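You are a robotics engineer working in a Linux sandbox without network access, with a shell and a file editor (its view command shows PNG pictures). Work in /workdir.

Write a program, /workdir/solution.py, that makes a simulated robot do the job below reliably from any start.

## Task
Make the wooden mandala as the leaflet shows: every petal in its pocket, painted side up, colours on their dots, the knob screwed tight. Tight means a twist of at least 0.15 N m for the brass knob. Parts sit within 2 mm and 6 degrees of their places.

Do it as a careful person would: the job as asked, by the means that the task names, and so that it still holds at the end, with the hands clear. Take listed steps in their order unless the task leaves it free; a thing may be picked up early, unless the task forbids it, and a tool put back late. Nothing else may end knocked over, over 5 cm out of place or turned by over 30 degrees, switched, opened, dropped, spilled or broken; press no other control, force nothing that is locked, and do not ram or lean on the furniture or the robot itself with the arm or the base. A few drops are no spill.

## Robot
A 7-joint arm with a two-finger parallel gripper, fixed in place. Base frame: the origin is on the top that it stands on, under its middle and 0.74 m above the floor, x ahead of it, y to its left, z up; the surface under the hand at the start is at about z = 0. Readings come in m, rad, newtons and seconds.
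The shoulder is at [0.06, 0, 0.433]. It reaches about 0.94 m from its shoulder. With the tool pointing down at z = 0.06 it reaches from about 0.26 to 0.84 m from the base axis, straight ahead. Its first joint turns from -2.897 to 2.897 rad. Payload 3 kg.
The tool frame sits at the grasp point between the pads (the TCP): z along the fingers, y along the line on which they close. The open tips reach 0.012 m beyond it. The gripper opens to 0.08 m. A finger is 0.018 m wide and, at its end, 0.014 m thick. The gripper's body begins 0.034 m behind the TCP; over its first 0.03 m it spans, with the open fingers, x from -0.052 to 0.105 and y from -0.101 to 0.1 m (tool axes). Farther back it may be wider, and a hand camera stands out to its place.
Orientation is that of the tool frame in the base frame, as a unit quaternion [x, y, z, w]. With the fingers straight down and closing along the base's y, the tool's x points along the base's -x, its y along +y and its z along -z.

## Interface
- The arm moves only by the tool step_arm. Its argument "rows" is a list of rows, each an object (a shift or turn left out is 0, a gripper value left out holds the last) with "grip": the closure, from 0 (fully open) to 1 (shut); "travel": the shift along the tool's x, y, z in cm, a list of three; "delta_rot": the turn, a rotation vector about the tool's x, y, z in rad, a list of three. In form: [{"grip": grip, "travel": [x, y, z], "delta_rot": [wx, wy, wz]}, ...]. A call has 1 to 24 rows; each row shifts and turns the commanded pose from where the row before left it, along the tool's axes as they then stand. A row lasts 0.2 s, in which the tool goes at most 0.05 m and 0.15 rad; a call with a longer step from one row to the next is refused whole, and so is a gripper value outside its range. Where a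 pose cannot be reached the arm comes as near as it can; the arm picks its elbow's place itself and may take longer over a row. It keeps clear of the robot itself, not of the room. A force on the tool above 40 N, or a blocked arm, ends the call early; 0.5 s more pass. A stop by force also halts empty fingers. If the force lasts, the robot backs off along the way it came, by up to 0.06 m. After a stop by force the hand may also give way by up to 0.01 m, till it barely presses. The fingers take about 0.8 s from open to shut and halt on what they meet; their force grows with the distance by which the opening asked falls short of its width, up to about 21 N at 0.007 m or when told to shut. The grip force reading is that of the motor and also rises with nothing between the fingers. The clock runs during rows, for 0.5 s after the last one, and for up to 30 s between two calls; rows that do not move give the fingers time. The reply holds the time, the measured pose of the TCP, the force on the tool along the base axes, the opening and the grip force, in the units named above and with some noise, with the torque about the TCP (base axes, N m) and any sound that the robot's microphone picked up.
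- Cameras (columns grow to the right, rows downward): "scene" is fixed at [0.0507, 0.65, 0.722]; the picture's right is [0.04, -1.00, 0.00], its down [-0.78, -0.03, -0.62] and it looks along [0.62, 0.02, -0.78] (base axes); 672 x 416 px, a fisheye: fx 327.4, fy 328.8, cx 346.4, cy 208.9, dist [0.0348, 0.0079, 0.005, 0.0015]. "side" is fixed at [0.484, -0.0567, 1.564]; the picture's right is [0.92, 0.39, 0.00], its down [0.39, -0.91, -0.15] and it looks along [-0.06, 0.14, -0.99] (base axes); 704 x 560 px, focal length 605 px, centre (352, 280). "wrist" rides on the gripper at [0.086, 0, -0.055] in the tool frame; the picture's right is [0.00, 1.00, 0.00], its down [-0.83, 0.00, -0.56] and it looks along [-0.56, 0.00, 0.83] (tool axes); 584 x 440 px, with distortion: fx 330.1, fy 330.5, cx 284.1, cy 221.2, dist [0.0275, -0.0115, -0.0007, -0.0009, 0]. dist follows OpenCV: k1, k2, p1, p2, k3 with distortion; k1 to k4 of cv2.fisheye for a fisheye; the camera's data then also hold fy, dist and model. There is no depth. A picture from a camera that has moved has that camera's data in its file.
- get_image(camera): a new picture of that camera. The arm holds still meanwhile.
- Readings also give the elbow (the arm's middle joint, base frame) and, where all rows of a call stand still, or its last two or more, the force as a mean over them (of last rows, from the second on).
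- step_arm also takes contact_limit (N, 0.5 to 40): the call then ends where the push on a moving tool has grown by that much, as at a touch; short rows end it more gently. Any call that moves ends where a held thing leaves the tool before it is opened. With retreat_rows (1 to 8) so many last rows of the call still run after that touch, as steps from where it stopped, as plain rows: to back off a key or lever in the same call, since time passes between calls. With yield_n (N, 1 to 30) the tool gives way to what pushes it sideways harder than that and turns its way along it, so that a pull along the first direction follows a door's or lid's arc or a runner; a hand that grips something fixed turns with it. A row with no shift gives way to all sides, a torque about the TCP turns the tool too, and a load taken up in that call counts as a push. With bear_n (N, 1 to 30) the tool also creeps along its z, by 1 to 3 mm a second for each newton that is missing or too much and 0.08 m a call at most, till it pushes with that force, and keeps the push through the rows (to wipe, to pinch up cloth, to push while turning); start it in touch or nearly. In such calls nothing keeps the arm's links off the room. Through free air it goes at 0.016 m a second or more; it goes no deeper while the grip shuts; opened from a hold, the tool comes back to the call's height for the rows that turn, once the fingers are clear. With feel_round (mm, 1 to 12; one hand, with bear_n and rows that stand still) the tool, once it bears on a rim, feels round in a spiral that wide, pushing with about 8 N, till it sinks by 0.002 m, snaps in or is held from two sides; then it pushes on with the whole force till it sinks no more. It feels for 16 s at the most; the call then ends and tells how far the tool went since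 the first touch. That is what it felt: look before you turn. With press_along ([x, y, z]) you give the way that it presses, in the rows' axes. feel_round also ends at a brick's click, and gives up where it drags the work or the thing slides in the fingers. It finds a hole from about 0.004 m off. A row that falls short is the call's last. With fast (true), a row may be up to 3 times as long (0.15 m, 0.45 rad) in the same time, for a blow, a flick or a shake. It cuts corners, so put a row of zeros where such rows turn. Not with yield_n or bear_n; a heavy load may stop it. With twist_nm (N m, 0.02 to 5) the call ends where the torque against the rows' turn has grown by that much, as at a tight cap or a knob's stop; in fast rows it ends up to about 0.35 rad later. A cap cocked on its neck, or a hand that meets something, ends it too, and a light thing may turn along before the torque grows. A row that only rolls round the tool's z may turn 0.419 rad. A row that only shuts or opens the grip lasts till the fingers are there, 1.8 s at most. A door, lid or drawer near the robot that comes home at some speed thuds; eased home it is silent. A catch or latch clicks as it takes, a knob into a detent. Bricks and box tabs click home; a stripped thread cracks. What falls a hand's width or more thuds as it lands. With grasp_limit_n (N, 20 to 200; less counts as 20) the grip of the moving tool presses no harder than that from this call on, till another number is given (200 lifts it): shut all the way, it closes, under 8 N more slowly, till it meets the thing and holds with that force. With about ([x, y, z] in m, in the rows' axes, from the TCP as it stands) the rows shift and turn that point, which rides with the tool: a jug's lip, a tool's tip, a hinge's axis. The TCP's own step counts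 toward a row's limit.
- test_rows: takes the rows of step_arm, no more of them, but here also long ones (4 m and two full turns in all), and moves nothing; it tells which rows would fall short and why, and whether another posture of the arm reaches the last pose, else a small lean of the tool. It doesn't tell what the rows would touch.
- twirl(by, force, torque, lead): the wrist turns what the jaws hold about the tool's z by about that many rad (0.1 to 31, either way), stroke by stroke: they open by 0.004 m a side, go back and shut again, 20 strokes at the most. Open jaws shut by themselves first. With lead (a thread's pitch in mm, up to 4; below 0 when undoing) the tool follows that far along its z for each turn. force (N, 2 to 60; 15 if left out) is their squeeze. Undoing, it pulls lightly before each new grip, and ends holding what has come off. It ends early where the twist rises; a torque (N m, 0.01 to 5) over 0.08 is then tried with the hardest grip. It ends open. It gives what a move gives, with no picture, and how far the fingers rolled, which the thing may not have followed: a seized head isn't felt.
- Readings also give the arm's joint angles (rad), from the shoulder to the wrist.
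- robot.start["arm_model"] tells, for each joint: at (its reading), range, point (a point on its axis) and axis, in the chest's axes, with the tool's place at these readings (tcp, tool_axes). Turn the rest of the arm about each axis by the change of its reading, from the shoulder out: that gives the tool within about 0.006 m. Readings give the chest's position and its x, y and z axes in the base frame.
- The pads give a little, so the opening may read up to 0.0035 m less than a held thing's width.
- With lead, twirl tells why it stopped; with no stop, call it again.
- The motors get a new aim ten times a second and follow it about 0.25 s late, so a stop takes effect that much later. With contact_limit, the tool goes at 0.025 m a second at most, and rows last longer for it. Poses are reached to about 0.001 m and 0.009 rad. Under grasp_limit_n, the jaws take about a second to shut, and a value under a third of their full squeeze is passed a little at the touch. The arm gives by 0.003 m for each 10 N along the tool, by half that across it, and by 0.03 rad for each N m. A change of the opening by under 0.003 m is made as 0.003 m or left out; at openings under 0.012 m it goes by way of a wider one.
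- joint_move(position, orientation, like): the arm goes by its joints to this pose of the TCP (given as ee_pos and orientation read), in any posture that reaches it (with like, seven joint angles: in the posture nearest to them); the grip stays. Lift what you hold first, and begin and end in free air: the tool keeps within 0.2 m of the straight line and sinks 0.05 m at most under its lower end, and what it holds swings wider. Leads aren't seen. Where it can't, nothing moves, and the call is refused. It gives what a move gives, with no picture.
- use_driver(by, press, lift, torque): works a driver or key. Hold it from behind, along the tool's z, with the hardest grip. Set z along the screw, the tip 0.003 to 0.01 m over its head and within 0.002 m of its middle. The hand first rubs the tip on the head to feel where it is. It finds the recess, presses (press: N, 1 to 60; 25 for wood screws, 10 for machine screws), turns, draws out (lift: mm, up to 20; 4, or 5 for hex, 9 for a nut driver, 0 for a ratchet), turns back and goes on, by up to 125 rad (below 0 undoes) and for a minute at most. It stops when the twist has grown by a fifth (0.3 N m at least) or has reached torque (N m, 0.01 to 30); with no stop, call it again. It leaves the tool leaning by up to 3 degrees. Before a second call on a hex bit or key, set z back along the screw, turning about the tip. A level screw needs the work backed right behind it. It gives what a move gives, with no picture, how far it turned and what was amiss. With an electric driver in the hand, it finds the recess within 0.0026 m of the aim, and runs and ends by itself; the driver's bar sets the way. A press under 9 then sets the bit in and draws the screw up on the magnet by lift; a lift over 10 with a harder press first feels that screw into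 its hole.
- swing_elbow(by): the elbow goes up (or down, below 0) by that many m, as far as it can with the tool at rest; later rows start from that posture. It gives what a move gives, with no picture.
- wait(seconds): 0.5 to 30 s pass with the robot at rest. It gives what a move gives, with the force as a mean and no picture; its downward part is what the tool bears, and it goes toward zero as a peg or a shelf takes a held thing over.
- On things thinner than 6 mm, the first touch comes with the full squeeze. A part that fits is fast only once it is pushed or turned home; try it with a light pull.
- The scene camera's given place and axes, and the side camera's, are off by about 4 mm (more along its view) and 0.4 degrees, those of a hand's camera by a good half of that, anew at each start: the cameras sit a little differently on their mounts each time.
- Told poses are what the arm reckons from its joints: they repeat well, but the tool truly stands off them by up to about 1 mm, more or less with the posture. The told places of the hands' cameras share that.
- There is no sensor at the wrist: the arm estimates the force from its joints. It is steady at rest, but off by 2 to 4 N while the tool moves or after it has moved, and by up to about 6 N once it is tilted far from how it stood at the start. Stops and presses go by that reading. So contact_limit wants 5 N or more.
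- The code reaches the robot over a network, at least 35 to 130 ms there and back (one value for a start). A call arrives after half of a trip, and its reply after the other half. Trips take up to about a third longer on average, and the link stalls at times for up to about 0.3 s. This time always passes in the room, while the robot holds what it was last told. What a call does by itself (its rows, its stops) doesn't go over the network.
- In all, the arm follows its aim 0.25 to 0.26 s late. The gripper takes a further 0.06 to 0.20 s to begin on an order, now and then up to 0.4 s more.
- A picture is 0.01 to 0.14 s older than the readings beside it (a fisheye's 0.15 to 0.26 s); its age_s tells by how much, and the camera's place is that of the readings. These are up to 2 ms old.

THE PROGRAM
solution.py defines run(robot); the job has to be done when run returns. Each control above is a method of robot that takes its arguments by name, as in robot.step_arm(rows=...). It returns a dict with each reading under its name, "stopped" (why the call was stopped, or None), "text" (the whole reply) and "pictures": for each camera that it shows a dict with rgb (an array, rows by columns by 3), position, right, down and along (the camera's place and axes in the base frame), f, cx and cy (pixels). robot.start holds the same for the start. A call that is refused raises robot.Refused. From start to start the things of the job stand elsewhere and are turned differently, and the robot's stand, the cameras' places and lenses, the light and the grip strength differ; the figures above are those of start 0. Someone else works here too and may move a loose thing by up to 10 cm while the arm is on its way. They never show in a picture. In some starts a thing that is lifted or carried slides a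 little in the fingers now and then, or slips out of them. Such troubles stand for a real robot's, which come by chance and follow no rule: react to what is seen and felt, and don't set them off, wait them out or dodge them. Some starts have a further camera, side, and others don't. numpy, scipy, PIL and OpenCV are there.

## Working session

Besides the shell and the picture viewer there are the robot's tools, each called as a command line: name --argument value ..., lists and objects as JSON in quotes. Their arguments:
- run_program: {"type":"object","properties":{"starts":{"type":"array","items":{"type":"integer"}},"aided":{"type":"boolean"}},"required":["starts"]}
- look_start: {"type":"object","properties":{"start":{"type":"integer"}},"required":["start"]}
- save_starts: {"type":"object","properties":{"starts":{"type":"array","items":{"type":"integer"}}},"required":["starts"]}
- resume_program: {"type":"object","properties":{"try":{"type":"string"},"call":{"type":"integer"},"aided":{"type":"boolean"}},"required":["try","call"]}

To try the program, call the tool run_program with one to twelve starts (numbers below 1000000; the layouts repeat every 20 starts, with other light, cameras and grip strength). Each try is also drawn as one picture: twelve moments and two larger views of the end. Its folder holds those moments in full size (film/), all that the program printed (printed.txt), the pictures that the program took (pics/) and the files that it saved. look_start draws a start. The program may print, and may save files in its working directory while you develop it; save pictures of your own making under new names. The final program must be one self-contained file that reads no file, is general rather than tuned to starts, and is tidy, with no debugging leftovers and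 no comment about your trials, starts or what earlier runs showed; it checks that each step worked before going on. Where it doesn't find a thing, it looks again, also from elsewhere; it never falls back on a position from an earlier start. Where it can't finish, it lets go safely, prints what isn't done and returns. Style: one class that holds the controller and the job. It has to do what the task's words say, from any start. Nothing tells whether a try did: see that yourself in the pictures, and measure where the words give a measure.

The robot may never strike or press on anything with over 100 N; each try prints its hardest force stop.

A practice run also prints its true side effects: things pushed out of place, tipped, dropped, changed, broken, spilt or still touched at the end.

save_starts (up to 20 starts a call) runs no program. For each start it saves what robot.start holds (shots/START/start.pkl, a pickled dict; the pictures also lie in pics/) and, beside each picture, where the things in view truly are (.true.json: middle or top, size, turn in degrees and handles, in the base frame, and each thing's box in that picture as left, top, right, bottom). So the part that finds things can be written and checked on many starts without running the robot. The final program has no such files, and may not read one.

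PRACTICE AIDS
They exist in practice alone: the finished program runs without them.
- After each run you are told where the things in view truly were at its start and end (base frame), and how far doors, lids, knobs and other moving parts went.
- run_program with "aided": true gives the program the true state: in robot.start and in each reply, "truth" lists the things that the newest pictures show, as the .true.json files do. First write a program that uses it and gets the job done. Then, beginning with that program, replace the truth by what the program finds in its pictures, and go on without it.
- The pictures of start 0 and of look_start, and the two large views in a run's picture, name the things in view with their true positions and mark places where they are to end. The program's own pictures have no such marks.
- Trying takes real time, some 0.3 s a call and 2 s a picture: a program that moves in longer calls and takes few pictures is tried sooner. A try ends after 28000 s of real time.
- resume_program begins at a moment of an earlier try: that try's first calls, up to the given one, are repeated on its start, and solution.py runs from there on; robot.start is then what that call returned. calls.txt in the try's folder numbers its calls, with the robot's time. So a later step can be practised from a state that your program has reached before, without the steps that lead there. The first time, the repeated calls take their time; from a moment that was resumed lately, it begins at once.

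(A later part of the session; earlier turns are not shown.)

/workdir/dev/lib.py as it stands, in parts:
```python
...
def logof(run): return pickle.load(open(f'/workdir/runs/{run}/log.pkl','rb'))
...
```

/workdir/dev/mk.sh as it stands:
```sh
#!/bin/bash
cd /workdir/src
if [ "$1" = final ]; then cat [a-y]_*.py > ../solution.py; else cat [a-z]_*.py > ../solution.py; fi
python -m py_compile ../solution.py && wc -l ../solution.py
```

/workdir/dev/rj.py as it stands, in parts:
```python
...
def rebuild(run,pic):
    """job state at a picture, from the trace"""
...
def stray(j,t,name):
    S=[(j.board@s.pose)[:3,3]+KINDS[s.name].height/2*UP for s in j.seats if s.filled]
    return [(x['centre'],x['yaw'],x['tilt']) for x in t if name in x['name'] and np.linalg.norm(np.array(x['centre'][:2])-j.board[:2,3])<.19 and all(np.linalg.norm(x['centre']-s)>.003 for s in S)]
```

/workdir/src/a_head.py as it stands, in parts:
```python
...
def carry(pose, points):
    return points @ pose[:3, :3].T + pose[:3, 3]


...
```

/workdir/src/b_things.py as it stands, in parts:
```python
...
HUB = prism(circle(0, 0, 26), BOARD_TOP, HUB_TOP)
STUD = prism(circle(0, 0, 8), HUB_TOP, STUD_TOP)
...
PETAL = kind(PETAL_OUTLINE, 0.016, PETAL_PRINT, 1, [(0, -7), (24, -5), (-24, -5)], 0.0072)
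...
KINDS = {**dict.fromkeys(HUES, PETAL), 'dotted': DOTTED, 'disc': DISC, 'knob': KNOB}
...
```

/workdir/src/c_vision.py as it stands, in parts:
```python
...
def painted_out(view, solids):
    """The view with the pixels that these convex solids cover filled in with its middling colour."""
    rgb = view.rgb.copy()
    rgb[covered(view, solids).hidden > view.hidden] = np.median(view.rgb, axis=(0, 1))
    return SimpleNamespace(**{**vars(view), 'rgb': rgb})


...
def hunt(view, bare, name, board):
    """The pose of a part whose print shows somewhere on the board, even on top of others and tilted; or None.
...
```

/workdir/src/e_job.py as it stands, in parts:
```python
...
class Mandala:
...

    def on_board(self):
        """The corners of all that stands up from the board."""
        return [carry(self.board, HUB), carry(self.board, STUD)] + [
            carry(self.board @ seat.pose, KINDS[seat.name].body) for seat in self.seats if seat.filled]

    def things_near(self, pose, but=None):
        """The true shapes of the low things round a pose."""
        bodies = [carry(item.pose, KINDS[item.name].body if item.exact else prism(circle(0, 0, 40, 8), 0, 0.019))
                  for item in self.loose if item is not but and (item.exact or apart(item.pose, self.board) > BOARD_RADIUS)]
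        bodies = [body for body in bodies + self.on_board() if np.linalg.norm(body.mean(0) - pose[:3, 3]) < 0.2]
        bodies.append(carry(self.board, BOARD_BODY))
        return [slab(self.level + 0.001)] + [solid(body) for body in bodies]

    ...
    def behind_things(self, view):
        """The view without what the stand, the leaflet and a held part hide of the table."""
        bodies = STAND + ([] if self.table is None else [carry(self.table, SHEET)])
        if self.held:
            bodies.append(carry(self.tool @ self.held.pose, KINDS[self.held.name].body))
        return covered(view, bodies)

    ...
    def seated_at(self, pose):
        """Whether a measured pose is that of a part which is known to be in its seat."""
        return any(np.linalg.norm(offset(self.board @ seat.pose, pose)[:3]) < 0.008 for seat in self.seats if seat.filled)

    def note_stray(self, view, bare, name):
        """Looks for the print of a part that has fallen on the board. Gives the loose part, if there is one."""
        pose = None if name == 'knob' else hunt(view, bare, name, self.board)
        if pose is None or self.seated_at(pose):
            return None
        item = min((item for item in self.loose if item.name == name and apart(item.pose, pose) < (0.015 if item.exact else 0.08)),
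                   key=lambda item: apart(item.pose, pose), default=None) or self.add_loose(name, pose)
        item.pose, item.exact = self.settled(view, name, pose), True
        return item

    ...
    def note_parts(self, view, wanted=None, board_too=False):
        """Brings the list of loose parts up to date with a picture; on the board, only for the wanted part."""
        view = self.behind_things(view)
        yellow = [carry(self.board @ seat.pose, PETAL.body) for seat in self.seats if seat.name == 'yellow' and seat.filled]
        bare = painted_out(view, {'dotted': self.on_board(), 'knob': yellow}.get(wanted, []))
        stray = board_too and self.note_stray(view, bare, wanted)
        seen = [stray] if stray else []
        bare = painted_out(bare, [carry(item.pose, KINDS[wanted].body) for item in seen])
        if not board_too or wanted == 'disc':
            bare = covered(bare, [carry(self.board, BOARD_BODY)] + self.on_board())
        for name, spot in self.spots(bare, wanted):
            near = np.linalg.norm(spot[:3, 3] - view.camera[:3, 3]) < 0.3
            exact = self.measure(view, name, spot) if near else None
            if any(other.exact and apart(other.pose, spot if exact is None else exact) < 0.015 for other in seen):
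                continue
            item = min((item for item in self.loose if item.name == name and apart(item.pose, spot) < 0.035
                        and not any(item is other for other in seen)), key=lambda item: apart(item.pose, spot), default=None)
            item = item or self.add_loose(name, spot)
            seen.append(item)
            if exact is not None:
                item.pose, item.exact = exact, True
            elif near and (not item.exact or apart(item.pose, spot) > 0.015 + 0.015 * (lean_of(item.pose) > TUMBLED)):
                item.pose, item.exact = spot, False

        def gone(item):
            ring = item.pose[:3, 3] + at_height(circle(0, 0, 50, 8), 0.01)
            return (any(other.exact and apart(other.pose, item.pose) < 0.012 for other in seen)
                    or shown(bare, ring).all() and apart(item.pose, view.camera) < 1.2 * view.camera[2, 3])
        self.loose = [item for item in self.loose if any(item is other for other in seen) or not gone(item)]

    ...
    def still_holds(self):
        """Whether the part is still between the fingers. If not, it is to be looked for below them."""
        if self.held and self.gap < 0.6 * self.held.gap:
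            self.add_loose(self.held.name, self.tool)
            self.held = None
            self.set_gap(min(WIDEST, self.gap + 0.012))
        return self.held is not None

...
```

```bash
cd /workdir; rm -f dev/EXP.py; cp -r src dev/src_bak3; python - <<'E'
p='src/e_job.py'; s=open(p).read()
old=s[s.index('    def note_stray(self, view, bare, name):'):s.index('        if pose is None or self.seated_at(pose):\n            return None\n        item = min(')]
new='''    def note_stray(self, view, name):
        """Looks for the print of a part that has fallen on the board. Gives the loose part, if there is one."""
        pose = None if name == 'knob' else hunt(view, painted_out(view, self.seated([name])), name, self.board)
'''
s=s.replace(old,new)
old=s[s.index("        yellow = [carry(self.board @ seat.pose, PETAL.body)"):s.index("        if not board_too or wanted == 'disc':")]
new='''        stray = board_too and self.note_stray(view, wanted)
        seen = [stray] if stray else []
        bare = painted_out(view, {'dotted': self.on_board(), 'knob': self.seated(['yellow'])}.get(wanted, [])
                           + [carry(item.pose, KINDS[wanted].body) for item in seen])
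'''
s=s.replace(old,new)
old=s[s.index('    def on_board(self):'):s.index('    def things_near(')]
new='''    def seated(self, names):
        """The corners of the parts of these names that are in their seats."""
        return [carry(self.board @ seat.pose, KINDS[seat.name].body) for seat in self.seats if seat.filled and seat.name in names]

    def on_board(self):
        """The corners of all that stands up from the board."""
        return [carry(self.board, HUB), carry(self.board, STUD)] + self.seated(KINDS)

'''
s=s.replace(old,new)
open(p,'w').write(s)
E
diff -r src dev/src_bak3; cat src/z_debug.py; cat dev/lib.py; dev/mk.sh
```

```text
diff -r src/e_job.py dev/src_bak3/e_job.py
158,161d157
<     def seated(self, names):
<         """The corners of the parts of these names that are in their seats."""
<         return [carry(self.board @ seat.pose, KINDS[seat.name].body) for seat in self.seats if seat.filled and seat.name in names]
< 
164c160,161
<         return [carry(self.board, HUB), carry(self.board, STUD)] + self.seated(KINDS)
---
>         return [carry(self.board, HUB), carry(self.board, STUD)] + [
>             carry(self.board @ seat.pose, KINDS[seat.name].body) for seat in self.seats if seat.filled]
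409c406
<     def note_stray(self, view, name):
---
>     def note_stray(self, view, bare, name):
411c408
<         pose = None if name == 'knob' else hunt(view, painted_out(view, self.seated([name])), name, self.board)
---
>         pose = None if name == 'knob' else hunt(view, bare, name, self.board)
431c428,430
<         stray = board_too and self.note_stray(view, wanted)
---
>         yellow = [carry(self.board @ seat.pose, PETAL.body) for seat in self.seats if seat.name == 'yellow' and seat.filled]
>         bare = painted_out(view, {'dotted': self.on_board(), 'knob': yellow}.get(wanted, []))
>         stray = board_too and self.note_stray(view, bare, wanted)
433,434c432
<         bare = painted_out(view, {'dotted': self.on_board(), 'knob': self.seated(['yellow'])}.get(wanted, [])
<                            + [carry(item.pose, KINDS[wanted].body) for item in seen])
---
>         bare = painted_out(bare, [carry(item.pose, KINDS[wanted].body) for item in seen])


# ---------------------------------------------------------------- DEBUG (not part of the final program)
import pickle as _pickle, time as _time, traceback as _tb, functools as _ft
_LOG = []
_T = open('trace.txt', 'w')
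_depth = [0]
np.set_printoptions(suppress=True, linewidth=200, precision=4)
def _fmt(x):
    if isinstance(x, np.ndarray) and x.shape == (4, 4): return f'<{x[0,3]*1e3:.1f} {x[1,3]*1e3:.1f} {x[2,3]*1e3:.1f} y{np.degrees(yaw_of(x)):.1f} l{np.degrees(lean_of(x)):.1f}>'
    if isinstance(x, np.ndarray): return str(np.round(x, 3)) if x.size < 9 else 'arr'
    if isinstance(x, SimpleNamespace):
        if hasattr(x, 'rgb'): return 'view'
        return '{' + ' '.join(f'{k}={_fmt(v)}' for k, v in vars(x).items() if k not in ('failed', 'start', 'end', 'seat')) + '}'
    if isinstance(x, (list, tuple)): return '[' + ' '.join(_fmt(v) for v in x) + ']' if len(x) < 5 else f'list{len(x)}'
    if isinstance(x, (float, np.floating)): return f'{x:.4g}'
    return str(x)
def _say(*a):
    _T.write('  ' * _depth[0] + ' '.join(str(x) for x in a) + '\n'); _T.flush()
def _wrap(name):
    f = getattr(Mandala, name)
    @_ft.wraps(f)
    def g(self, *a, **k):
        t = _time.process_time()
        if name in _BIG: _say(f'> {name}', *map(_fmt, a), f'@{self.reading["clock"]}')
        _depth[0] += 1
        try: r = f(self, *a, **k)
        finally: _depth[0] -= 1
        extra = ''
        if name == 'study': extra = _fmt(a[0])
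        if name == 'track_board': extra = _fmt(self.board)
        if name == 'track_held' and self.held: extra = _fmt(self.held.pose) + ' world ' + _fmt(self.tool @ self.held.pose)
        if name == 'feel_to' and r: return r
        if name in ('next_step', 'plan_roll') and not any(a[0] is i for i in self.loose): return r
        if name == 'pick_up' and self.held: extra = _fmt(self.held.pose)
        if name == 'close_in': extra = str(np.round(np.r_[self.tool[:3, 3] - a[0][:3, 3], offset(a[0], self.tool)[3:]] * 1e3, 2))
        if name == 'calibrate': extra = f'{self.mount*1e3} {_fmt(self.board)} {[s.name for s in self.seats[:7]]}'
        if name in ('note_parts',): extra = ' '.join(f'{i.name}{"*"*i.exact}({i.pose[0,3]*1e3:.0f},{i.pose[1,3]*1e3:.0f})' for i in self.loose)
        _say(f'{"<" if name in _BIG else "-"} {name}', *([] if name in _BIG else map(_fmt, a)), '=', _fmt(r), extra, f'cpu {_time.process_time()-t:.1f}')
        return r
    setattr(Mandala, name, g)
_BIG = [n for n in ('fit', 'locate', 'relay', 'pick_up', 'insert', 'screw_down', 'lay_aside', 'survey', 'calibrate', 'find_board', 'find_leaflet', 'put_down', 'review', 'drag', 'turn_over', 'verify', 'fetch', 'regain_board', 'tighten', 'study') if hasattr(Mandala, n)]
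for _n in _BIG + [n for n in ('next_step', 'plan_roll', 'look_at', 'travel', 'track_board', 'track_held', 'sits', 'confirm', 'note_parts', 'note_stray', 'close_in', 'feel_to') if hasattr(Mandala, n)]: _wrap(_n)
_fp = fit_part
def fit_part(view, name, guess, *a, **k):
    r = _fp(view, name, guess, *a, **k)
    _say('  fit', name, f'{r[0]:.2f}', _fmt(r[1]), np.round(offset(guess, r[1]) * 1e3, 1))
    return r
_fb = fit_body
def fit_body(part, point, S):
    r = _fb(part, point, S)
    _say('  body', len(S), f'{r[0]:.2f}', np.round(carry(r[1], np.array([0, 0, part.height / 2])) * 1e3, 1), _fmt(r[1]))
    return r
def _truth(r, *names):
    t = r.get_image(camera='wrist').get('truth') or []
    t = t['things'] if isinstance(t, dict) else t
    return [(x['name'], x['centre'], x['yaw'], x['tilt']) for x in t if any(n in x['name'] for n in names)]
def _restore(job, run):
    st = _pickle.load(open(f'/workdir/runs/{run}/state.pkl', 'rb'))
    for k, v in st.items():
        if k not in ('aim', 'loose', 'held'): setattr(job, k, v)
    job.loose = [SimpleNamespace(**i) for i in st['loose']]
class _Robot:
    def __init__(s, r): s.r = r; s.start = r.start; s.Refused = r.Refused; s.last = r.start; s.n = 0
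    def __getattr__(s, name):
        def call(**k):
            if s.n > 1500: raise KeyboardInterrupt('too many calls')
            try: r = getattr(s.r, name)(**k)
            except s.r.Refused as e: _say('  REFUSED', name, str(e)[:200]); s.n += 1; raise
            s.n += 1
            if name == 'get_image':
                _LOG.append((s.n, {k: v for k, v in s.last.items() if k != 'pictures'}, r['pictures']['wrist'], r.get('truth'))); _say(f'  pic {len(_LOG)-1} call {s.n}')
            else:
                s.last = r
                if r['stopped'] or name not in ('step_arm', 'joint_move') or 'thud' in r['text'] or 'sound' in r['text']:
                    rest = [l for l in r['text'].split('\n') if l.split(':')[0] not in ('clock', 'ee_pos', 'orientation', 'force', 'moment', 'finger_gap', 'grasp_force', 'joint angles', 'elbow', 'chest position', 'chest axes', "joints allow a turn about the tool's z of")]
                    _say(f'  call {s.n}', name, r['ee_pos'], 'F', r['force'], r['moment'], 'gap', r['finger_gap'], r['grasp_force'], str(r['stopped'])[:70], str(rest)[:330] if name != 'step_arm' or 'changed by as much' not in r['text'] else '')
                if name == 'joint_move' and np.abs(np.array(r['joint angles']) - k['like']).max() > 0.12 and not r['stopped']: _say('  posture off', np.round(np.array(r['joint angles']) - k['like'], 2), np.round(k['like'], 2))
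                if name == 'step_arm' and k['rows'][0].get('grip') == 1.0: _say('  shut', r['finger_gap'], r['grasp_force'])
            return r
        return call
def run(robot):
    r = _Robot(robot); job = Mandala(r)
    import os
    try:
        if os.path.exists('/workdir/dev/EXP.py'): exec(open('/workdir/dev/EXP.py').read(), globals()); experiment(job, r)
        else: job.run()
    except KeyboardInterrupt: _say('CAP'); print('CAP')
    except Exception: _say(_tb.format_exc()); raise
    finally:
        _pickle.dump(_LOG, open('log.pkl', 'wb')); _pickle.dump({k: [vars(i) for i in v] if k == 'loose' else v for k, v in vars(job).items() if k not in ('robot', 'reading', 'command')}, open('state.pkl', 'wb'))
import sys,glob,pickle,time,json
for f in sorted(glob.glob('/workdir/src/[a-y]_*.py')): exec(compile(open(f).read(),f,'exec'))
np.set_printoptions(suppress=True,linewidth=200,precision=4)
def save(path,rgb): cv2.imwrite(path,np.ascontiguousarray(np.clip(rgb,0,255).astype(np.uint8)[...,::-1]))
def logof(run): return pickle.load(open(f'/workdir/runs/{run}/log.pkl','rb'))
def toolpose(r): return pose_of(r['ee_pos'],Rotation.from_quat(r['orientation']).as_matrix())
def overlay(view,items,scale=2):
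    im=cv2.resize(np.clip(view.rgb*(1-0.3*view.hidden[...,None]),0,255).astype(np.uint8),None,fx=scale,fy=scale,interpolation=cv2.INTER_CUBIC)
    for pts in items:
        for u in project(view,pts): cv2.circle(im,tuple(np.clip(np.round(((u+.5)*scale-.5)*16),-1e6,1e6).astype(int).tolist()),12,(0,255,255),-1,cv2.LINE_AA,4)
    return im
def sheet(ims,n,path='/workdir/v/a.png'):
    ims=list(ims)
    while len(ims)%n: ims.append(ims[0]*0)
    save(path,np.vstack([np.hstack(ims[k:k+n]) for k in range(0,len(ims),n)]))
def truth(n): return json.load(open(f'/workdir/shots/{n%20}/pics/000_side.true.json'))['things']
def fingers0(tool,gap):
    out=[]
    for s in (1,-1):
        out.append(carry(tool,np.array([(x,s*(gap/2+y),z) for x in(-.009,.009) for y,z in((0,.012),(.014,.012),(0,-.008),(.016,-.008))])))
        out.append(carry(tool,np.array([(x,s*(gap/2+y),z) for x in(-.011,.011) for y,z in((0,-.006),(.016,-.006),(0.01,-.045),(.032,-.045))])))
    return out
def calib(views,board,mount=np.zeros(6),reaches=(6,3,2)):
    step=np.r_[np.zeros(6),mount]
    for reach in reaches:
        pose=nudge(board,step[:6])
        for v in views: v.camera=nudge(v.told,step[6:])
        E=[find_edges(v,bluish(v.rgb),BOARD,refine(v,bluish(v.rgb),BOARD,pose,[.01,.01,.005,.005,.005,.05],(reach,3))[1],2) for v in views]
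        f=lambda s: np.concatenate([edge_errors(v,e,nudge(board,s[:6]),nudge(v.told,s[6:])) for v,e in zip(views,E)])
        step=solve(f,step,np.array([.02,.02,.005,1e-5,1e-5,.1,.005,.005,.005,.01,.01,.01]),reach/2)
    for v in views: v.camera=nudge(v.told,step[6:])
    return nudge(board,step[:6]),step[6:],f(step).std()
def calib(views,board,mount=np.zeros(6)):
    E=[]
    for v in views:
        im=bluish(v.rgb); q,p=refine(v,im,BOARD,board,[.01,.01,.005,.01,.01,.05],(12,5,2)); E.append(find_edges(v,im,BOARD,p,2))
    f=lambda s: np.concatenate([edge_errors(v,e,nudge(board,s[:6]),nudge(nudge(v.told,s[6:12]),s[12+6*i:18+6*i])) for i,(v,e) in enumerate(zip(views,E))])
    sp=np.r_[[.02,.02,.002,1e-5,1e-5,.1,.004,.004,.004,.006,.006,.006],[3e-4,3e-4,3e-4,6e-4,6e-4,6e-4]*len(views)]
    step=np.zeros(len(sp))
    for tol in (3,0.4): step=solve(f,step,sp,tol)
    for v in views: v.camera=nudge(v.told,step[6:12])
    return nudge(board,step[:6]),step[6:12],f(step).std()
def backproject(v,pose,z,uv):
    K=np.array([[v.focal[0],0,v.centre[0]],[0,v.focal[1],v.centre[1]],[0,0,1]])
    n=cv2.undistortPoints(uv.reshape(-1,1,2).astype(float),K,v.dist).reshape(-1,2); c=np.linalg.inv(pose)@v.camera
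    r=np.c_[n,np.ones(len(n))]@c[:3,:3].T; return (c[:3,3]+r*((z-c[2,3])/r[:,2])[:,None])[:,:2]
def segdist(P,path):
    a,b=path[:-1],path[1:]; d=b-a; t=np.clip(((P[:,None]-a)*d).sum(2)/(d*d).sum(1),0,1); w=P[:,None]-a-t[...,None]*d
    D=np.linalg.norm(w,axis=2); j=D.argmin(1); i=np.arange(len(P)); return D[i,j]*np.sign(w[i,j,0]*d[j,1]-w[i,j,1]*d[j,0])
1914 ../solution.py
```

```bash
cd /workdir/dev; export OMP_NUM_THREADS=1 OPENBLAS_NUM_THREADS=1; cat > x6.py <<'E'
from rj import *
import os
runs=sorted(os.path.basename(r) for r in glob.glob('/workdir/runs/04[012]_*'))
runs=runs[int(sys.argv[1])::2]
for run in runs:
    try: L=logof(run)
    except Exception as e: continue
    T=open(f'/workdir/runs/{run}/trace.txt').read().split('\n')
    pics=[]; pic=None
    for k,l in enumerate(T):
        if l.strip().startswith('pic'): pic=int(l.split()[1])
        if 'note_stray' in l and 'dotted' in l: pics.append(pic)
    for p in pics[:7]:
        j,view,t=rebuild((run,L),p); s=stray(j,t,'dotted')
        v=j.behind_things(view); out=[]
        for bare in (painted_out(v,j.on_board()),painted_out(v,j.seated(['dotted']))):
            h=hunt(v,bare,'dotted',j.board)
            out.append(None if h is None else 'seated' if j.seated_at(h) else round(min([np.linalg.norm(carry(h,np.array([0,0,.0095]))-c[0]) for c in s]+[9]),3))
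        print(run,p,[(np.round(c[0],3).tolist(),c[2]) for c in s],out,flush=True)
E
(python x6.py 0 > o1.txt 2>&1 & python x6.py 1 > o2.txt 2>&1; wait); cat o1.txt o2.txt
```

```text
040_start501 42 [([0.28, 0.07, 0.043], 0)] [None, np.float64(0.001)]
040_start501 43 [([0.28, 0.07, 0.043], 0)] [None, np.float64(0.001)]
040_start501 46 [([0.319, 0.075, 0.034], 90), ([0.279, 0.07, 0.043], 0)] [None, np.float64(0.001)]
040_start501 51 [([0.319, 0.075, 0.034], 90), ([0.279, 0.07, 0.043], 0)] [None, np.float64(0.001)]
040_start501 56 [([0.319, 0.075, 0.034], 90), ([0.279, 0.07, 0.043], 0)] [np.float64(0.006), np.float64(0.002)]
040_start501 57 [([0.319, 0.075, 0.034], 90), ([0.279, 0.07, 0.043], 0)] [None, np.float64(0.001)]
040_start501 63 [([0.279, 0.07, 0.043], 0)] [None, np.float64(0.001)]
040_start503 46 [([0.41, 0.06, 0.034], 90)] [None, None]
040_start503 51 [([0.41, 0.06, 0.034], 90)] [None, None]
040_start503 52 [([0.41, 0.06, 0.034], 90)] [None, None]
040_start503 57 [([0.41, 0.06, 0.034], 90)] [None, None]
040_start503 64 [([0.41, 0.06, 0.034], 90)] [None, np.float64(0.014)]
040_start503 65 [([0.41, 0.06, 0.034], 90)] [None, None]
040_start503 66 [([0.41, 0.06, 0.034], 90)] [None, None]
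040_start509 50 [([0.335, 0.134, 0.033], 180), ([0.26, -0.008, 0.01], 0)] [None, None]
040_start509 51 [([0.335, 0.134, 0.033], 180), ([0.26, -0.008, 0.01], 0)] [None, None]
040_start509 56 [([0.335, 0.134, 0.033], 180), ([0.26, -0.008, 0.01], 0)] [None, None]
040_start509 64 [([0.309, 0.093, 0.039], 133)] [None, None]
040_start509 65 [([0.309, 0.093, 0.039], 133)] [None, None]
040_start509 70 [([0.309, 0.093, 0.039], 133)] ['seated', 'seated']
040_start509 71 [([0.309, 0.093, 0.039], 133)] [None, None]
040_start514 41 [([0.314, 0.218, 0.031], 31)] [np.float64(0.001), np.float64(0.001)]
040_start514 43 [] [None, None]
040_start514 44 [] [None, None]
040_start514 45 [] [None, None]
040_start514 46 [] [None, None]
040_start514 52 [([0.267, 0.326, 0.033], 0)] [np.float64(0.001), np.float64(0.001)]
040_start514 54 [] [None, None]
040_start517 50 [([0.39, -0.111, 0.031], 22)] [np.float64(0.001), np.float64(0.001)]
040_start517 58 [([0.36, -0.115, 0.033], 180)] [None, None]
040_start517 59 [([0.36, -0.115, 0.033], 180)] [None, None]
040_start517 64 [([0.36, -0.115, 0.033], 180)] [None, None]
040_start517 69 [([0.36, -0.115, 0.033], 180)] [None, None]
040_start517 78 [([0.36, -0.115, 0.033], 180)] [None, None]
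040_start517 83 [([0.36, -0.115, 0.033], 180)] [None, None]
042_start521 52 [([0.318, 0.011, 0.033], 180)] [None, None]
042_start521 57 [([0.318, 0.011, 0.033], 180)] [None, None]
042_start521 85 [([0.447, -0.115, 0.01], 180)] [None, None]
042_start521 89 [([0.447, -0.115, 0.01], 180)] [None, None]
042_start521 98 [([0.447, -0.115, 0.01], 180)] [None, None]
042_start521 103 [([0.447, -0.115, 0.01], 180)] [None, None]
042_start521 108 [([0.447, -0.115, 0.01], 180)] [None, 'seated']
042_start527 56 [([0.414, 0.139, 0.033], 0)] [np.float64(0.001), np.float64(0.001)]
042_start532 53 [([0.176, -0.217, 0.043], 0)] [None, np.float64(0.002)]
042_start532 70 [([0.176, -0.217, 0.043], 0), ([0.229, -0.13, 0.029], 7)] [np.float64(0.002), np.float64(0.002)]
042_start532 74 [([0.176, -0.217, 0.043], 0)] [None, None]
042_start532 75 [([0.176, -0.217, 0.043], 0)] [None, None]
042_start532 87 [([0.176, -0.217, 0.043], 0)] [None, None]
042_start532 92 [([0.176, -0.217, 0.043], 0)] [None, 'seated']
042_start532 97 [([0.176, -0.217, 0.043], 0)] [None, np.float64(0.011)]
042_start538 47 [([0.509, 0.06, 0.043], 0)] [None, np.float64(0.002)]
042_start538 58 [([0.509, 0.06, 0.043], 0), ([0.36, -0.007, 0.037], 92)] [None, None]
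042_start538 59 [([0.509, 0.06, 0.043], 0), ([0.36, -0.007, 0.037], 92)] [None, None]
042_start538 63 [([0.509, 0.06, 0.043], 0), ([0.36, -0.007, 0.037], 92)] ['seated', None]
042_start538 64 [([0.509, 0.06, 0.043], 0), ([0.36, -0.007, 0.037], 92)] [None, None]
042_start538 69 [([0.509, 0.06, 0.043], 0), ([0.36, -0.007, 0.037], 92)] [None, np.float64(0.007)]
042_start538 97 [([0.509, 0.06, 0.043], 0)] ['seated', np.float64(0.005)]
040_start502 61 [([0.395, -0.257, 0.032], 112)] [None, None]
040_start502 66 [([0.395, -0.257, 0.032], 112)] [None, None]
040_start502 67 [([0.395, -0.257, 0.032], 112)] [None, None]
040_start502 72 [([0.395, -0.257, 0.032], 112)] [None, None]
040_start502 73 [([0.395, -0.257, 0.032], 112)] [None, None]
040_start502 78 [([0.395, -0.257, 0.032], 112)] [None, None]
040_start502 79 [([0.395, -0.257, 0.032], 112)] [None, None]
040_start504 48 [([0.326, -0.346, 0.033], 0)] [np.float64(0.001), np.float64(0.001)]
040_start504 57 [([0.449, -0.319, 0.033], 0)] [np.float64(0.002), np.float64(0.002)]
040_start510 51 [([0.197, -0.324, 0.033], 0)] [np.float64(0.001), np.float64(0.001)]
040_start510 53 [([0.197, -0.324, 0.033], 0)] [np.float64(0.001), np.float64(0.001)]
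040_start515 53 [([0.317, 0.154, 0.034], 90)] [None, None]
040_start515 54 [([0.317, 0.154, 0.034], 90)] [None, None]
040_start515 60 [] [None, None]
040_start515 84 [([0.252, 0.071, 0.031], 38)] [None, None]
040_start515 88 [([0.252, 0.071, 0.031], 38)] [np.float64(0.002), np.float64(0.002)]
040_start515 89 [([0.252, 0.071, 0.031], 38)] [None, np.float64(0.091)]
040_start515 94 [([0.252, 0.071, 0.031], 38)] [None, None]
040_start519 62 [] [None, None]
042_start520 66 [([0.514, 0.114, 0.043], 0)] [np.float64(0.14), np.float64(0.001)]
042_start520 72 [([0.569, 0.104, 0.034], 90)] [None, None]
042_start520 76 [([0.569, 0.104, 0.034], 90)] [None, None]
042_start520 77 [([0.569, 0.104, 0.034], 90)] [None, None]
042_start520 83 [] [None, None]
042_start526 47 [([0.137, -0.172, 0.034], 90)] [None, None]
042_start526 48 [([0.137, -0.172, 0.034], 90)] [None, None]
042_start526 60 [([0.155, -0.195, 0.031], 116)] [None, None]
042_start526 65 [([0.155, -0.195, 0.031], 116)] [None, None]
042_start526 70 [([0.155, -0.195, 0.031], 116)] [None, None]
042_start526 79 [([0.155, -0.195, 0.031], 116)] [None, None]
042_start526 84 [([0.155, -0.195, 0.031], 116)] [None, None]
042_start531 72 [([0.4, 0.114, 0.034], 90)] [None, None]
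042_start531 73 [([0.4, 0.114, 0.034], 90)] [None, None]
042_start536 48 [([0.286, 0.186, 0.043], 0)] [np.float64(0.002), np.float64(0.002)]
042_start536 52 [] [None, None]
042_start536 58 [([0.311, 0.121, 0.033], 99)] [None, None]
042_start536 59 [([0.311, 0.121, 0.033], 99)] [None, None]
042_start536 62 [([0.311, 0.121, 0.033], 99)] [None, None]
042_start536 63 [([0.311, 0.121, 0.033], 99)] [None, None]
042_start536 68 [([0.311, 0.121, 0.033], 99)] ['seated', None]
```

```bash
cd /workdir; python - <<'E'
p='src/e_job.py'; s=open(p).read()
old="""        if self.held and self.gap < 0.6 * self.held.gap:
            self.add_loose"""
new="""        if self.held and self.gap < 0.6 * self.held.gap:
            print(f'A part has left the fingers ({self.held.name}); I will look for it.')
            self.add_loose"""
assert old in s
open(p,'w').write(s.replace(old,new))
E
dev/mk.sh final; python -m pyflakes solution.py 2>&1 | head; python - <<'E'
import ast,re,collections
src=open('/workdir/solution.py').read(); t=ast.parse(src)
words=collections.Counter(re.findall(r'[A-Za-z_]\w*',src))
for n in ast.walk(t):
    if isinstance(n,ast.FunctionDef):
        if words[n.name]<2: print('unused def',n.name)
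        used={m.id for m in ast.walk(n) if isinstance(m,ast.Name) and isinstance(m.ctx,ast.Load)}
        for a in n.args.args:
            if a.arg not in used and a.arg!='self': print('unused arg',n.name,a.arg)
        for m in ast.walk(n):
            if isinstance(m,ast.Name) and isinstance(m.ctx,ast.Store) and m.id not in used and m.id!='_': print('unused var',n.name,m.id)
for n in t.body:
    if isinstance(n,ast.Assign):
        for m in ast.walk(n):
            if isinstance(m,ast.Name) and isinstance(m.ctx,ast.Store) and words[m.id]<2: print('unused const',m.id)
    if isinstance(n,(ast.Import,ast.ImportFrom)):
        for a in n.names:
            if words[(a.asname or a.name).split('.')[0]]<2: print('unused import',a.name)
L=[len(l) for l in src.split('\n')]
print(max(L),sum(l>120 for l in L),sum(l>130 for l in L),len(L))
for i,l in enumerate(src.split('\n')):
    if len(l)>130: print(i+1,len(l),l.strip()[:60])
E
grep -n '#' solution.py | head -40
```

```text
1824 ../solution.py
python3.13: No module named pyflakes
unused var search places
unused var patch_extents count
unused def __init__
135 49 6 1825
723 131 pose_of((*middle, part.sink + tip_depth(tilt)), pointing_dow
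1207 135 tool = pose_of(SHOULDER * [1, 0, 0] + (0.32 if abs(heading) 
1299 131 item = min((item for item in self.loose if item.name == name
1432 134 tops = [(view, face) for view, _, _ in sightings for face in
1540 131 places = [carry(self.table, np.array([x, y, 0])) for x in np
1614 131 poses = [self.moved_to(part, item.pose, place, k * np.pi / 4
21:# ---------------------------------------------------------------- poses
86:# ---------------------------------------------------------------- the things of the job
196:# The hue of each paint as an angle in degrees, as hue_of() gives it.
201:# The leaflet's stand and the table, in a frame whose x points from the board to the leaflet.
208:LOWEST_PERCH = 0.009    # nothing on the table is lower than this, so a part that seems to lie lower lies on the table
210:# ---------------------------------------------------------------- pictures
576:# ---------------------------------------------------------------- the arm and the room
623:# The arm will not bring the hand into this column round its first joint.
887:# ---------------------------------------------------------------- the job
889:LIFT = 0.052                    # how far above its place the tool waits, and carries a part
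890:KNOB_PITCH = 1.25               # mm a turn
891:KNOB_TORQUE = 0.17              # N m: what the knob has to bear before it gets its last short stroke
892:KNOB_CLEAR = 0.04               # the opening at which the fingers pass round the knob
893:KNOB_LEAST = 0.024              # fingers that shut further than this do not have the knob
894:TUMBLED = 0.3                   # a part that leans more than this has to be set right first
895:SPARE_ROUNDS = 7                # how often in all a step of the leaflet may be taken up again
896:TOUCH = 6                       # N: the push that counts as a touch
897:RESTING = (0.003, 0.003, 0.001, 0.01, 0.01, 0.1)    # how well a part's pose is known where it lies flat
898:ASKEW = (0.005, 0.005, 0.006, 0.3, 0.3, 0.2)        # and where it may not
915:        self.mount = np.zeros(6)    # correction to the told pose of the wrist camera
916:        self.level = 0.0            # height of the table top
918:        self.table = None           # frame on the table, with x from the board toward the leaflet
920:        self.seats = []             # places on the board: name, pose in the board's frame, filled, grips that failed
921:        self.loose = []             # the parts that lie about
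922:        self.held = None            # the part in the fingers: name, pose in the tool frame, gap
923:        self.facing = UP            # where the print of the part last laid on the table faced
925:    # ------------------------------------------------------------ moving
1033:    # ------------------------------------------------------------ what stands in the way
1126:    # ------------------------------------------------------------ looking
1488:    # ------------------------------------------------------------ handling
```

```bash
cd /workdir; awk 'length>120 {print FILENAME":"FNR": "length": "$0}' src/[a-e]_*.py
```

```text
src/b_things.py:85: 122:     + [(line((x, -1), end), None) for x, end in ((-20.09, (-16.3, -6.1)), (-12.72, (-7.78, -8.8)), (-5.26, (-0.41, -8.4)),
src/b_things.py:122: 123: SHEET = np.array([(x, y, z) for y in (-0.214, 0.214) for x, z in ((0.162, 0), (0.316, 0.268), (0.365, 0.268), (0.365, 0))])
src/c_vision.py:150: 123:         index = np.clip(index + np.stack([response[rows, index + k] for k in (-1, 0, 1)]).argmax(0) - 1, 1, len(steps) - 2)
src/c_vision.py:161: 126:     return ((project(view, carry(pose, edges.points), camera) - edges.pixels) * edges.normals).sum(1) - bloom * ~edges.on_line
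src/c_vision.py:196: 123:         return SimpleNamespace(points=points, normals=(points - corners.mean(0)) * 50, on_line=np.zeros(len(points), bool),
src/c_vision.py:233: 127:     seen &= ((local[..., 0] > TABLE_FRONT) & (local[..., 0] < TABLE_BACK - 0.025) & (np.abs(local[..., 1]) < TABLE_SIDE - 0.02)
src/c_vision.py:238: 123:     painted_over = cv2.morphologyEx((seen & (strength > 0.34)).astype(np.uint8), cv2.MORPH_OPEN, np.ones((3, 3), np.uint8))
src/c_vision.py:281: 123:     middle, ring = (sample(view.rgb, project(view, carry(pose, at_height(np.vstack([circle(0, 0, size) for size in sizes]),
src/c_vision.py:295: 126:         share, pose = fit_part(view, name, search(view, grey, part.art, part.outline, near, reach, 0.001, yaws, 3)[1], spread)
src/c_vision.py:306: 130:     _, pose = max((search(bare, grey, part.art, part.outline, shifted(board, height * UP), BOARD_RADIUS + 0.01, 0.0015, yaws, 2.5)
src/c_vision.py:310: 122:     share, pose = max((fit_part(view, name, guess, (0.005, 0.005, 0.012, 0.3, 0.3, 0.2), (8, 4, 2)) for guess in guesses),
src/c_vision.py:342: 127:     return np.concatenate([((project(view, body) @ BEARINGS.T).max(0) - extents)[whole] for view, extents, whole in sightings])
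src/d_arm.py:41: 121:              np.vstack([box([0.03], (-0.007, 0.007), (-0.098, -0.082)), box([0.08], (-0.007, 0.007), (-0.077, -0.062))]),
src/d_arm.py:149: 131:                    pose_of((*middle, part.sink + tip_depth(tilt)), pointing_down(np.radians(heading) + flip, tilt)), np.ptp(reach))
src/d_arm.py:155: 124:     """A hold across a part, however it lies, at its middle or short of it: (the tool's pose in the part's frame, width)."""
src/d_arm.py:236: 129:             or tool[:, 2].max() > straight[:, 2].max() + 0.06 or (rotations[6][:, 2] @ rotations[6][0, 2]).min() < np.cos(lean)):
src/e_job.py:126: 130:         shape = np.vstack([HAND, *fingers(self.gap)] + ([carry(self.held.pose, KINDS[self.held.name].body)] if self.held else []))
src/e_job.py:160: 130:         return [carry(self.board @ seat.pose, KINDS[seat.name].body) for seat in self.seats if seat.filled and seat.name in names]
src/e_job.py:169: 124:                   for item in self.loose if item is not but and (item.exact or apart(item.pose, self.board) > BOARD_RADIUS)]
src/e_job.py:181: 126:         for toll, rise in ((0, height * UP), (0.2, height * (0.8 * UP + 1.2 * back)), (0.4, height * (0.55 * UP + 2 * back))):
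src/e_job.py:202: 124:         return SimpleNamespace(rise=drop * UP + rise, joints=high[good], cost=toll + cost[good] / 2) if good.any() else None
src/e_job.py:205: 125:         """The best of the ways to take a part and put it down at one of the places, given as (cost, pose, seat); or None."""
src/e_job.py:232: 123:                     best = SimpleNamespace(cost=total.min(), grip=grip, width=width, opening=opening, pose=pose, seat=seat,
src/e_job.py:233: 123:                                            start=start.joints[first], rise=start.rise, end=end.joints[last], fall=end.rise)
src/e_job.py:292: 122:         share, pose = refine(view, bluish(view.rgb), BOARD, guess, (0.005, 0.005, 0.0006, 0.001, 0.001, 0.05), (10, 4, 2))
src/e_job.py:301: 126:         return hue_of(np.array([np.median(sample(view.rgb, project(view, carry(board @ flat(0, 0, 0, angle), patch))), axis=0)
src/e_job.py:312: 125:                 shift = min(range(POCKETS), key=lambda k: np.minimum(np.roll(gaps, -k, 0)[range(POCKETS), paints], 40).sum())
src/e_job.py:322: 135:             tool = pose_of(SHOULDER * [1, 0, 0] + (0.32 if abs(heading) < 1 else 0.22) * ahead + 0.5 * UP, pointing_down(heading, 0.3))
src/e_job.py:348: 125:         share, pose = refine(view, blueness(view.rgb), SHEET_EDGES, guess, (0.005, 0.005, 1e-5, 1e-5, 1e-5, 0.02), (7, 4, 2))
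src/e_job.py:359: 121:         for side, reach, slant in ((0, 0.3, 0.0), (-1.5, 0.24, 0.6), (0, 0.22, 0.85), (1.5, 0.24, 0.6), (3.1, 0.24, 0.3),
src/e_job.py:361: 121:             view = self.look_at(self.board[:3, 3] + 0.02 * UP, reach, slant, bearing + side + np.array([0, -0.35, 0.35]))
src/e_job.py:381: 130:         spread = np.r_[0.02, 0.02, 0.0007, 1e-5, 1e-5, 0.1, [0.004] * 3, [0.006] * 3, ([3e-4] * 3 + [6e-4] * 3) * len(shots), 0.4]
src/e_job.py:407: 122:         return any(np.linalg.norm(offset(self.board @ seat.pose, pose)[:3]) < 0.008 for seat in self.seats if seat.filled)
src/e_job.py:414: 131:         item = min((item for item in self.loose if item.name == name and apart(item.pose, pose) < (0.015 if item.exact else 0.08)),
src/e_job.py:443: 125:                         and not any(item is other for other in seen)), key=lambda item: apart(item.pose, spot), default=None)
src/e_job.py:458: 123:         """The pose of a loose part that shows at a spot of the table, lying flat there, on the board or askew; or None."""
src/e_job.py:505: 121:             item = min(items, key=lambda item: (apart(item.pose, self.board) > BOARD_RADIUS, item.misses, not item.exact,
src/e_job.py:525: 127:                   + [(other.name, other.pose) for other in self.loose if other.exact and apart(other.pose, item.pose) > 0.015])
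src/e_job.py:547: 134:         tops = [(view, face) for view, _, _ in sightings for face in faces if face[:3, 2] @ (view.camera[:3, 3] - face[:3, 3]) > 0.08]
src/e_job.py:582: 128:             found = [fit_part(view, name, search(view, grey, part.art, part.outline, nudge(guess, [0, 0, z, 0, pitch, 0]), 0.02,
src/e_job.py:596: 125:         view = covered(self.behind_things(view), [carry(self.board @ other.pose, KINDS[other.name].body) for other in above])
src/e_job.py:634: 129:         if self.feel_to(shifted(tool, 0.003 * UP)) and self.feel_to(tool) or np.linalg.norm(offset(self.tool, tool)[:3]) < 0.002:
src/e_job.py:655: 131:         places = [carry(self.table, np.array([x, y, 0])) for x in np.arange(-0.3, 0.1, 0.04) for y in np.arange(-0.44, 0.45, 0.04)]
src/e_job.py:657: 123:                   if 0.3 < np.linalg.norm((place - SHOULDER)[:2]) < 0.68 and distance(place + 0.08 * UP, self.walls) > 0.1]
src/e_job.py:659: 125:                        and all(apart(place, item.pose) > room for item in self.loose)), key=lambda place: apart(place, near))
src/e_job.py:729: 131:             poses = [self.moved_to(part, item.pose, place, k * np.pi / 4) for k in range(8 if tumbled or part.repeats == 1 else 1)]
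src/e_job.py:741: 123:         self.loose = [other for other in self.loose if other.exact or other is item or apart(other.pose, item.pose) > 0.08]
src/e_job.py:746: 123:         rests = low < self.level + 0.004 and (abs(lean - np.pi / 2) < 0.25 or lean > (2.3 if item.name == 'knob' else 3.0))
src/e_job.py:773: 124:             end = self.stances(shifted(pose, 0.001 * UP), grip, KINDS[seat.name], self.gap + 0.0045, self.things_near(pose),
```

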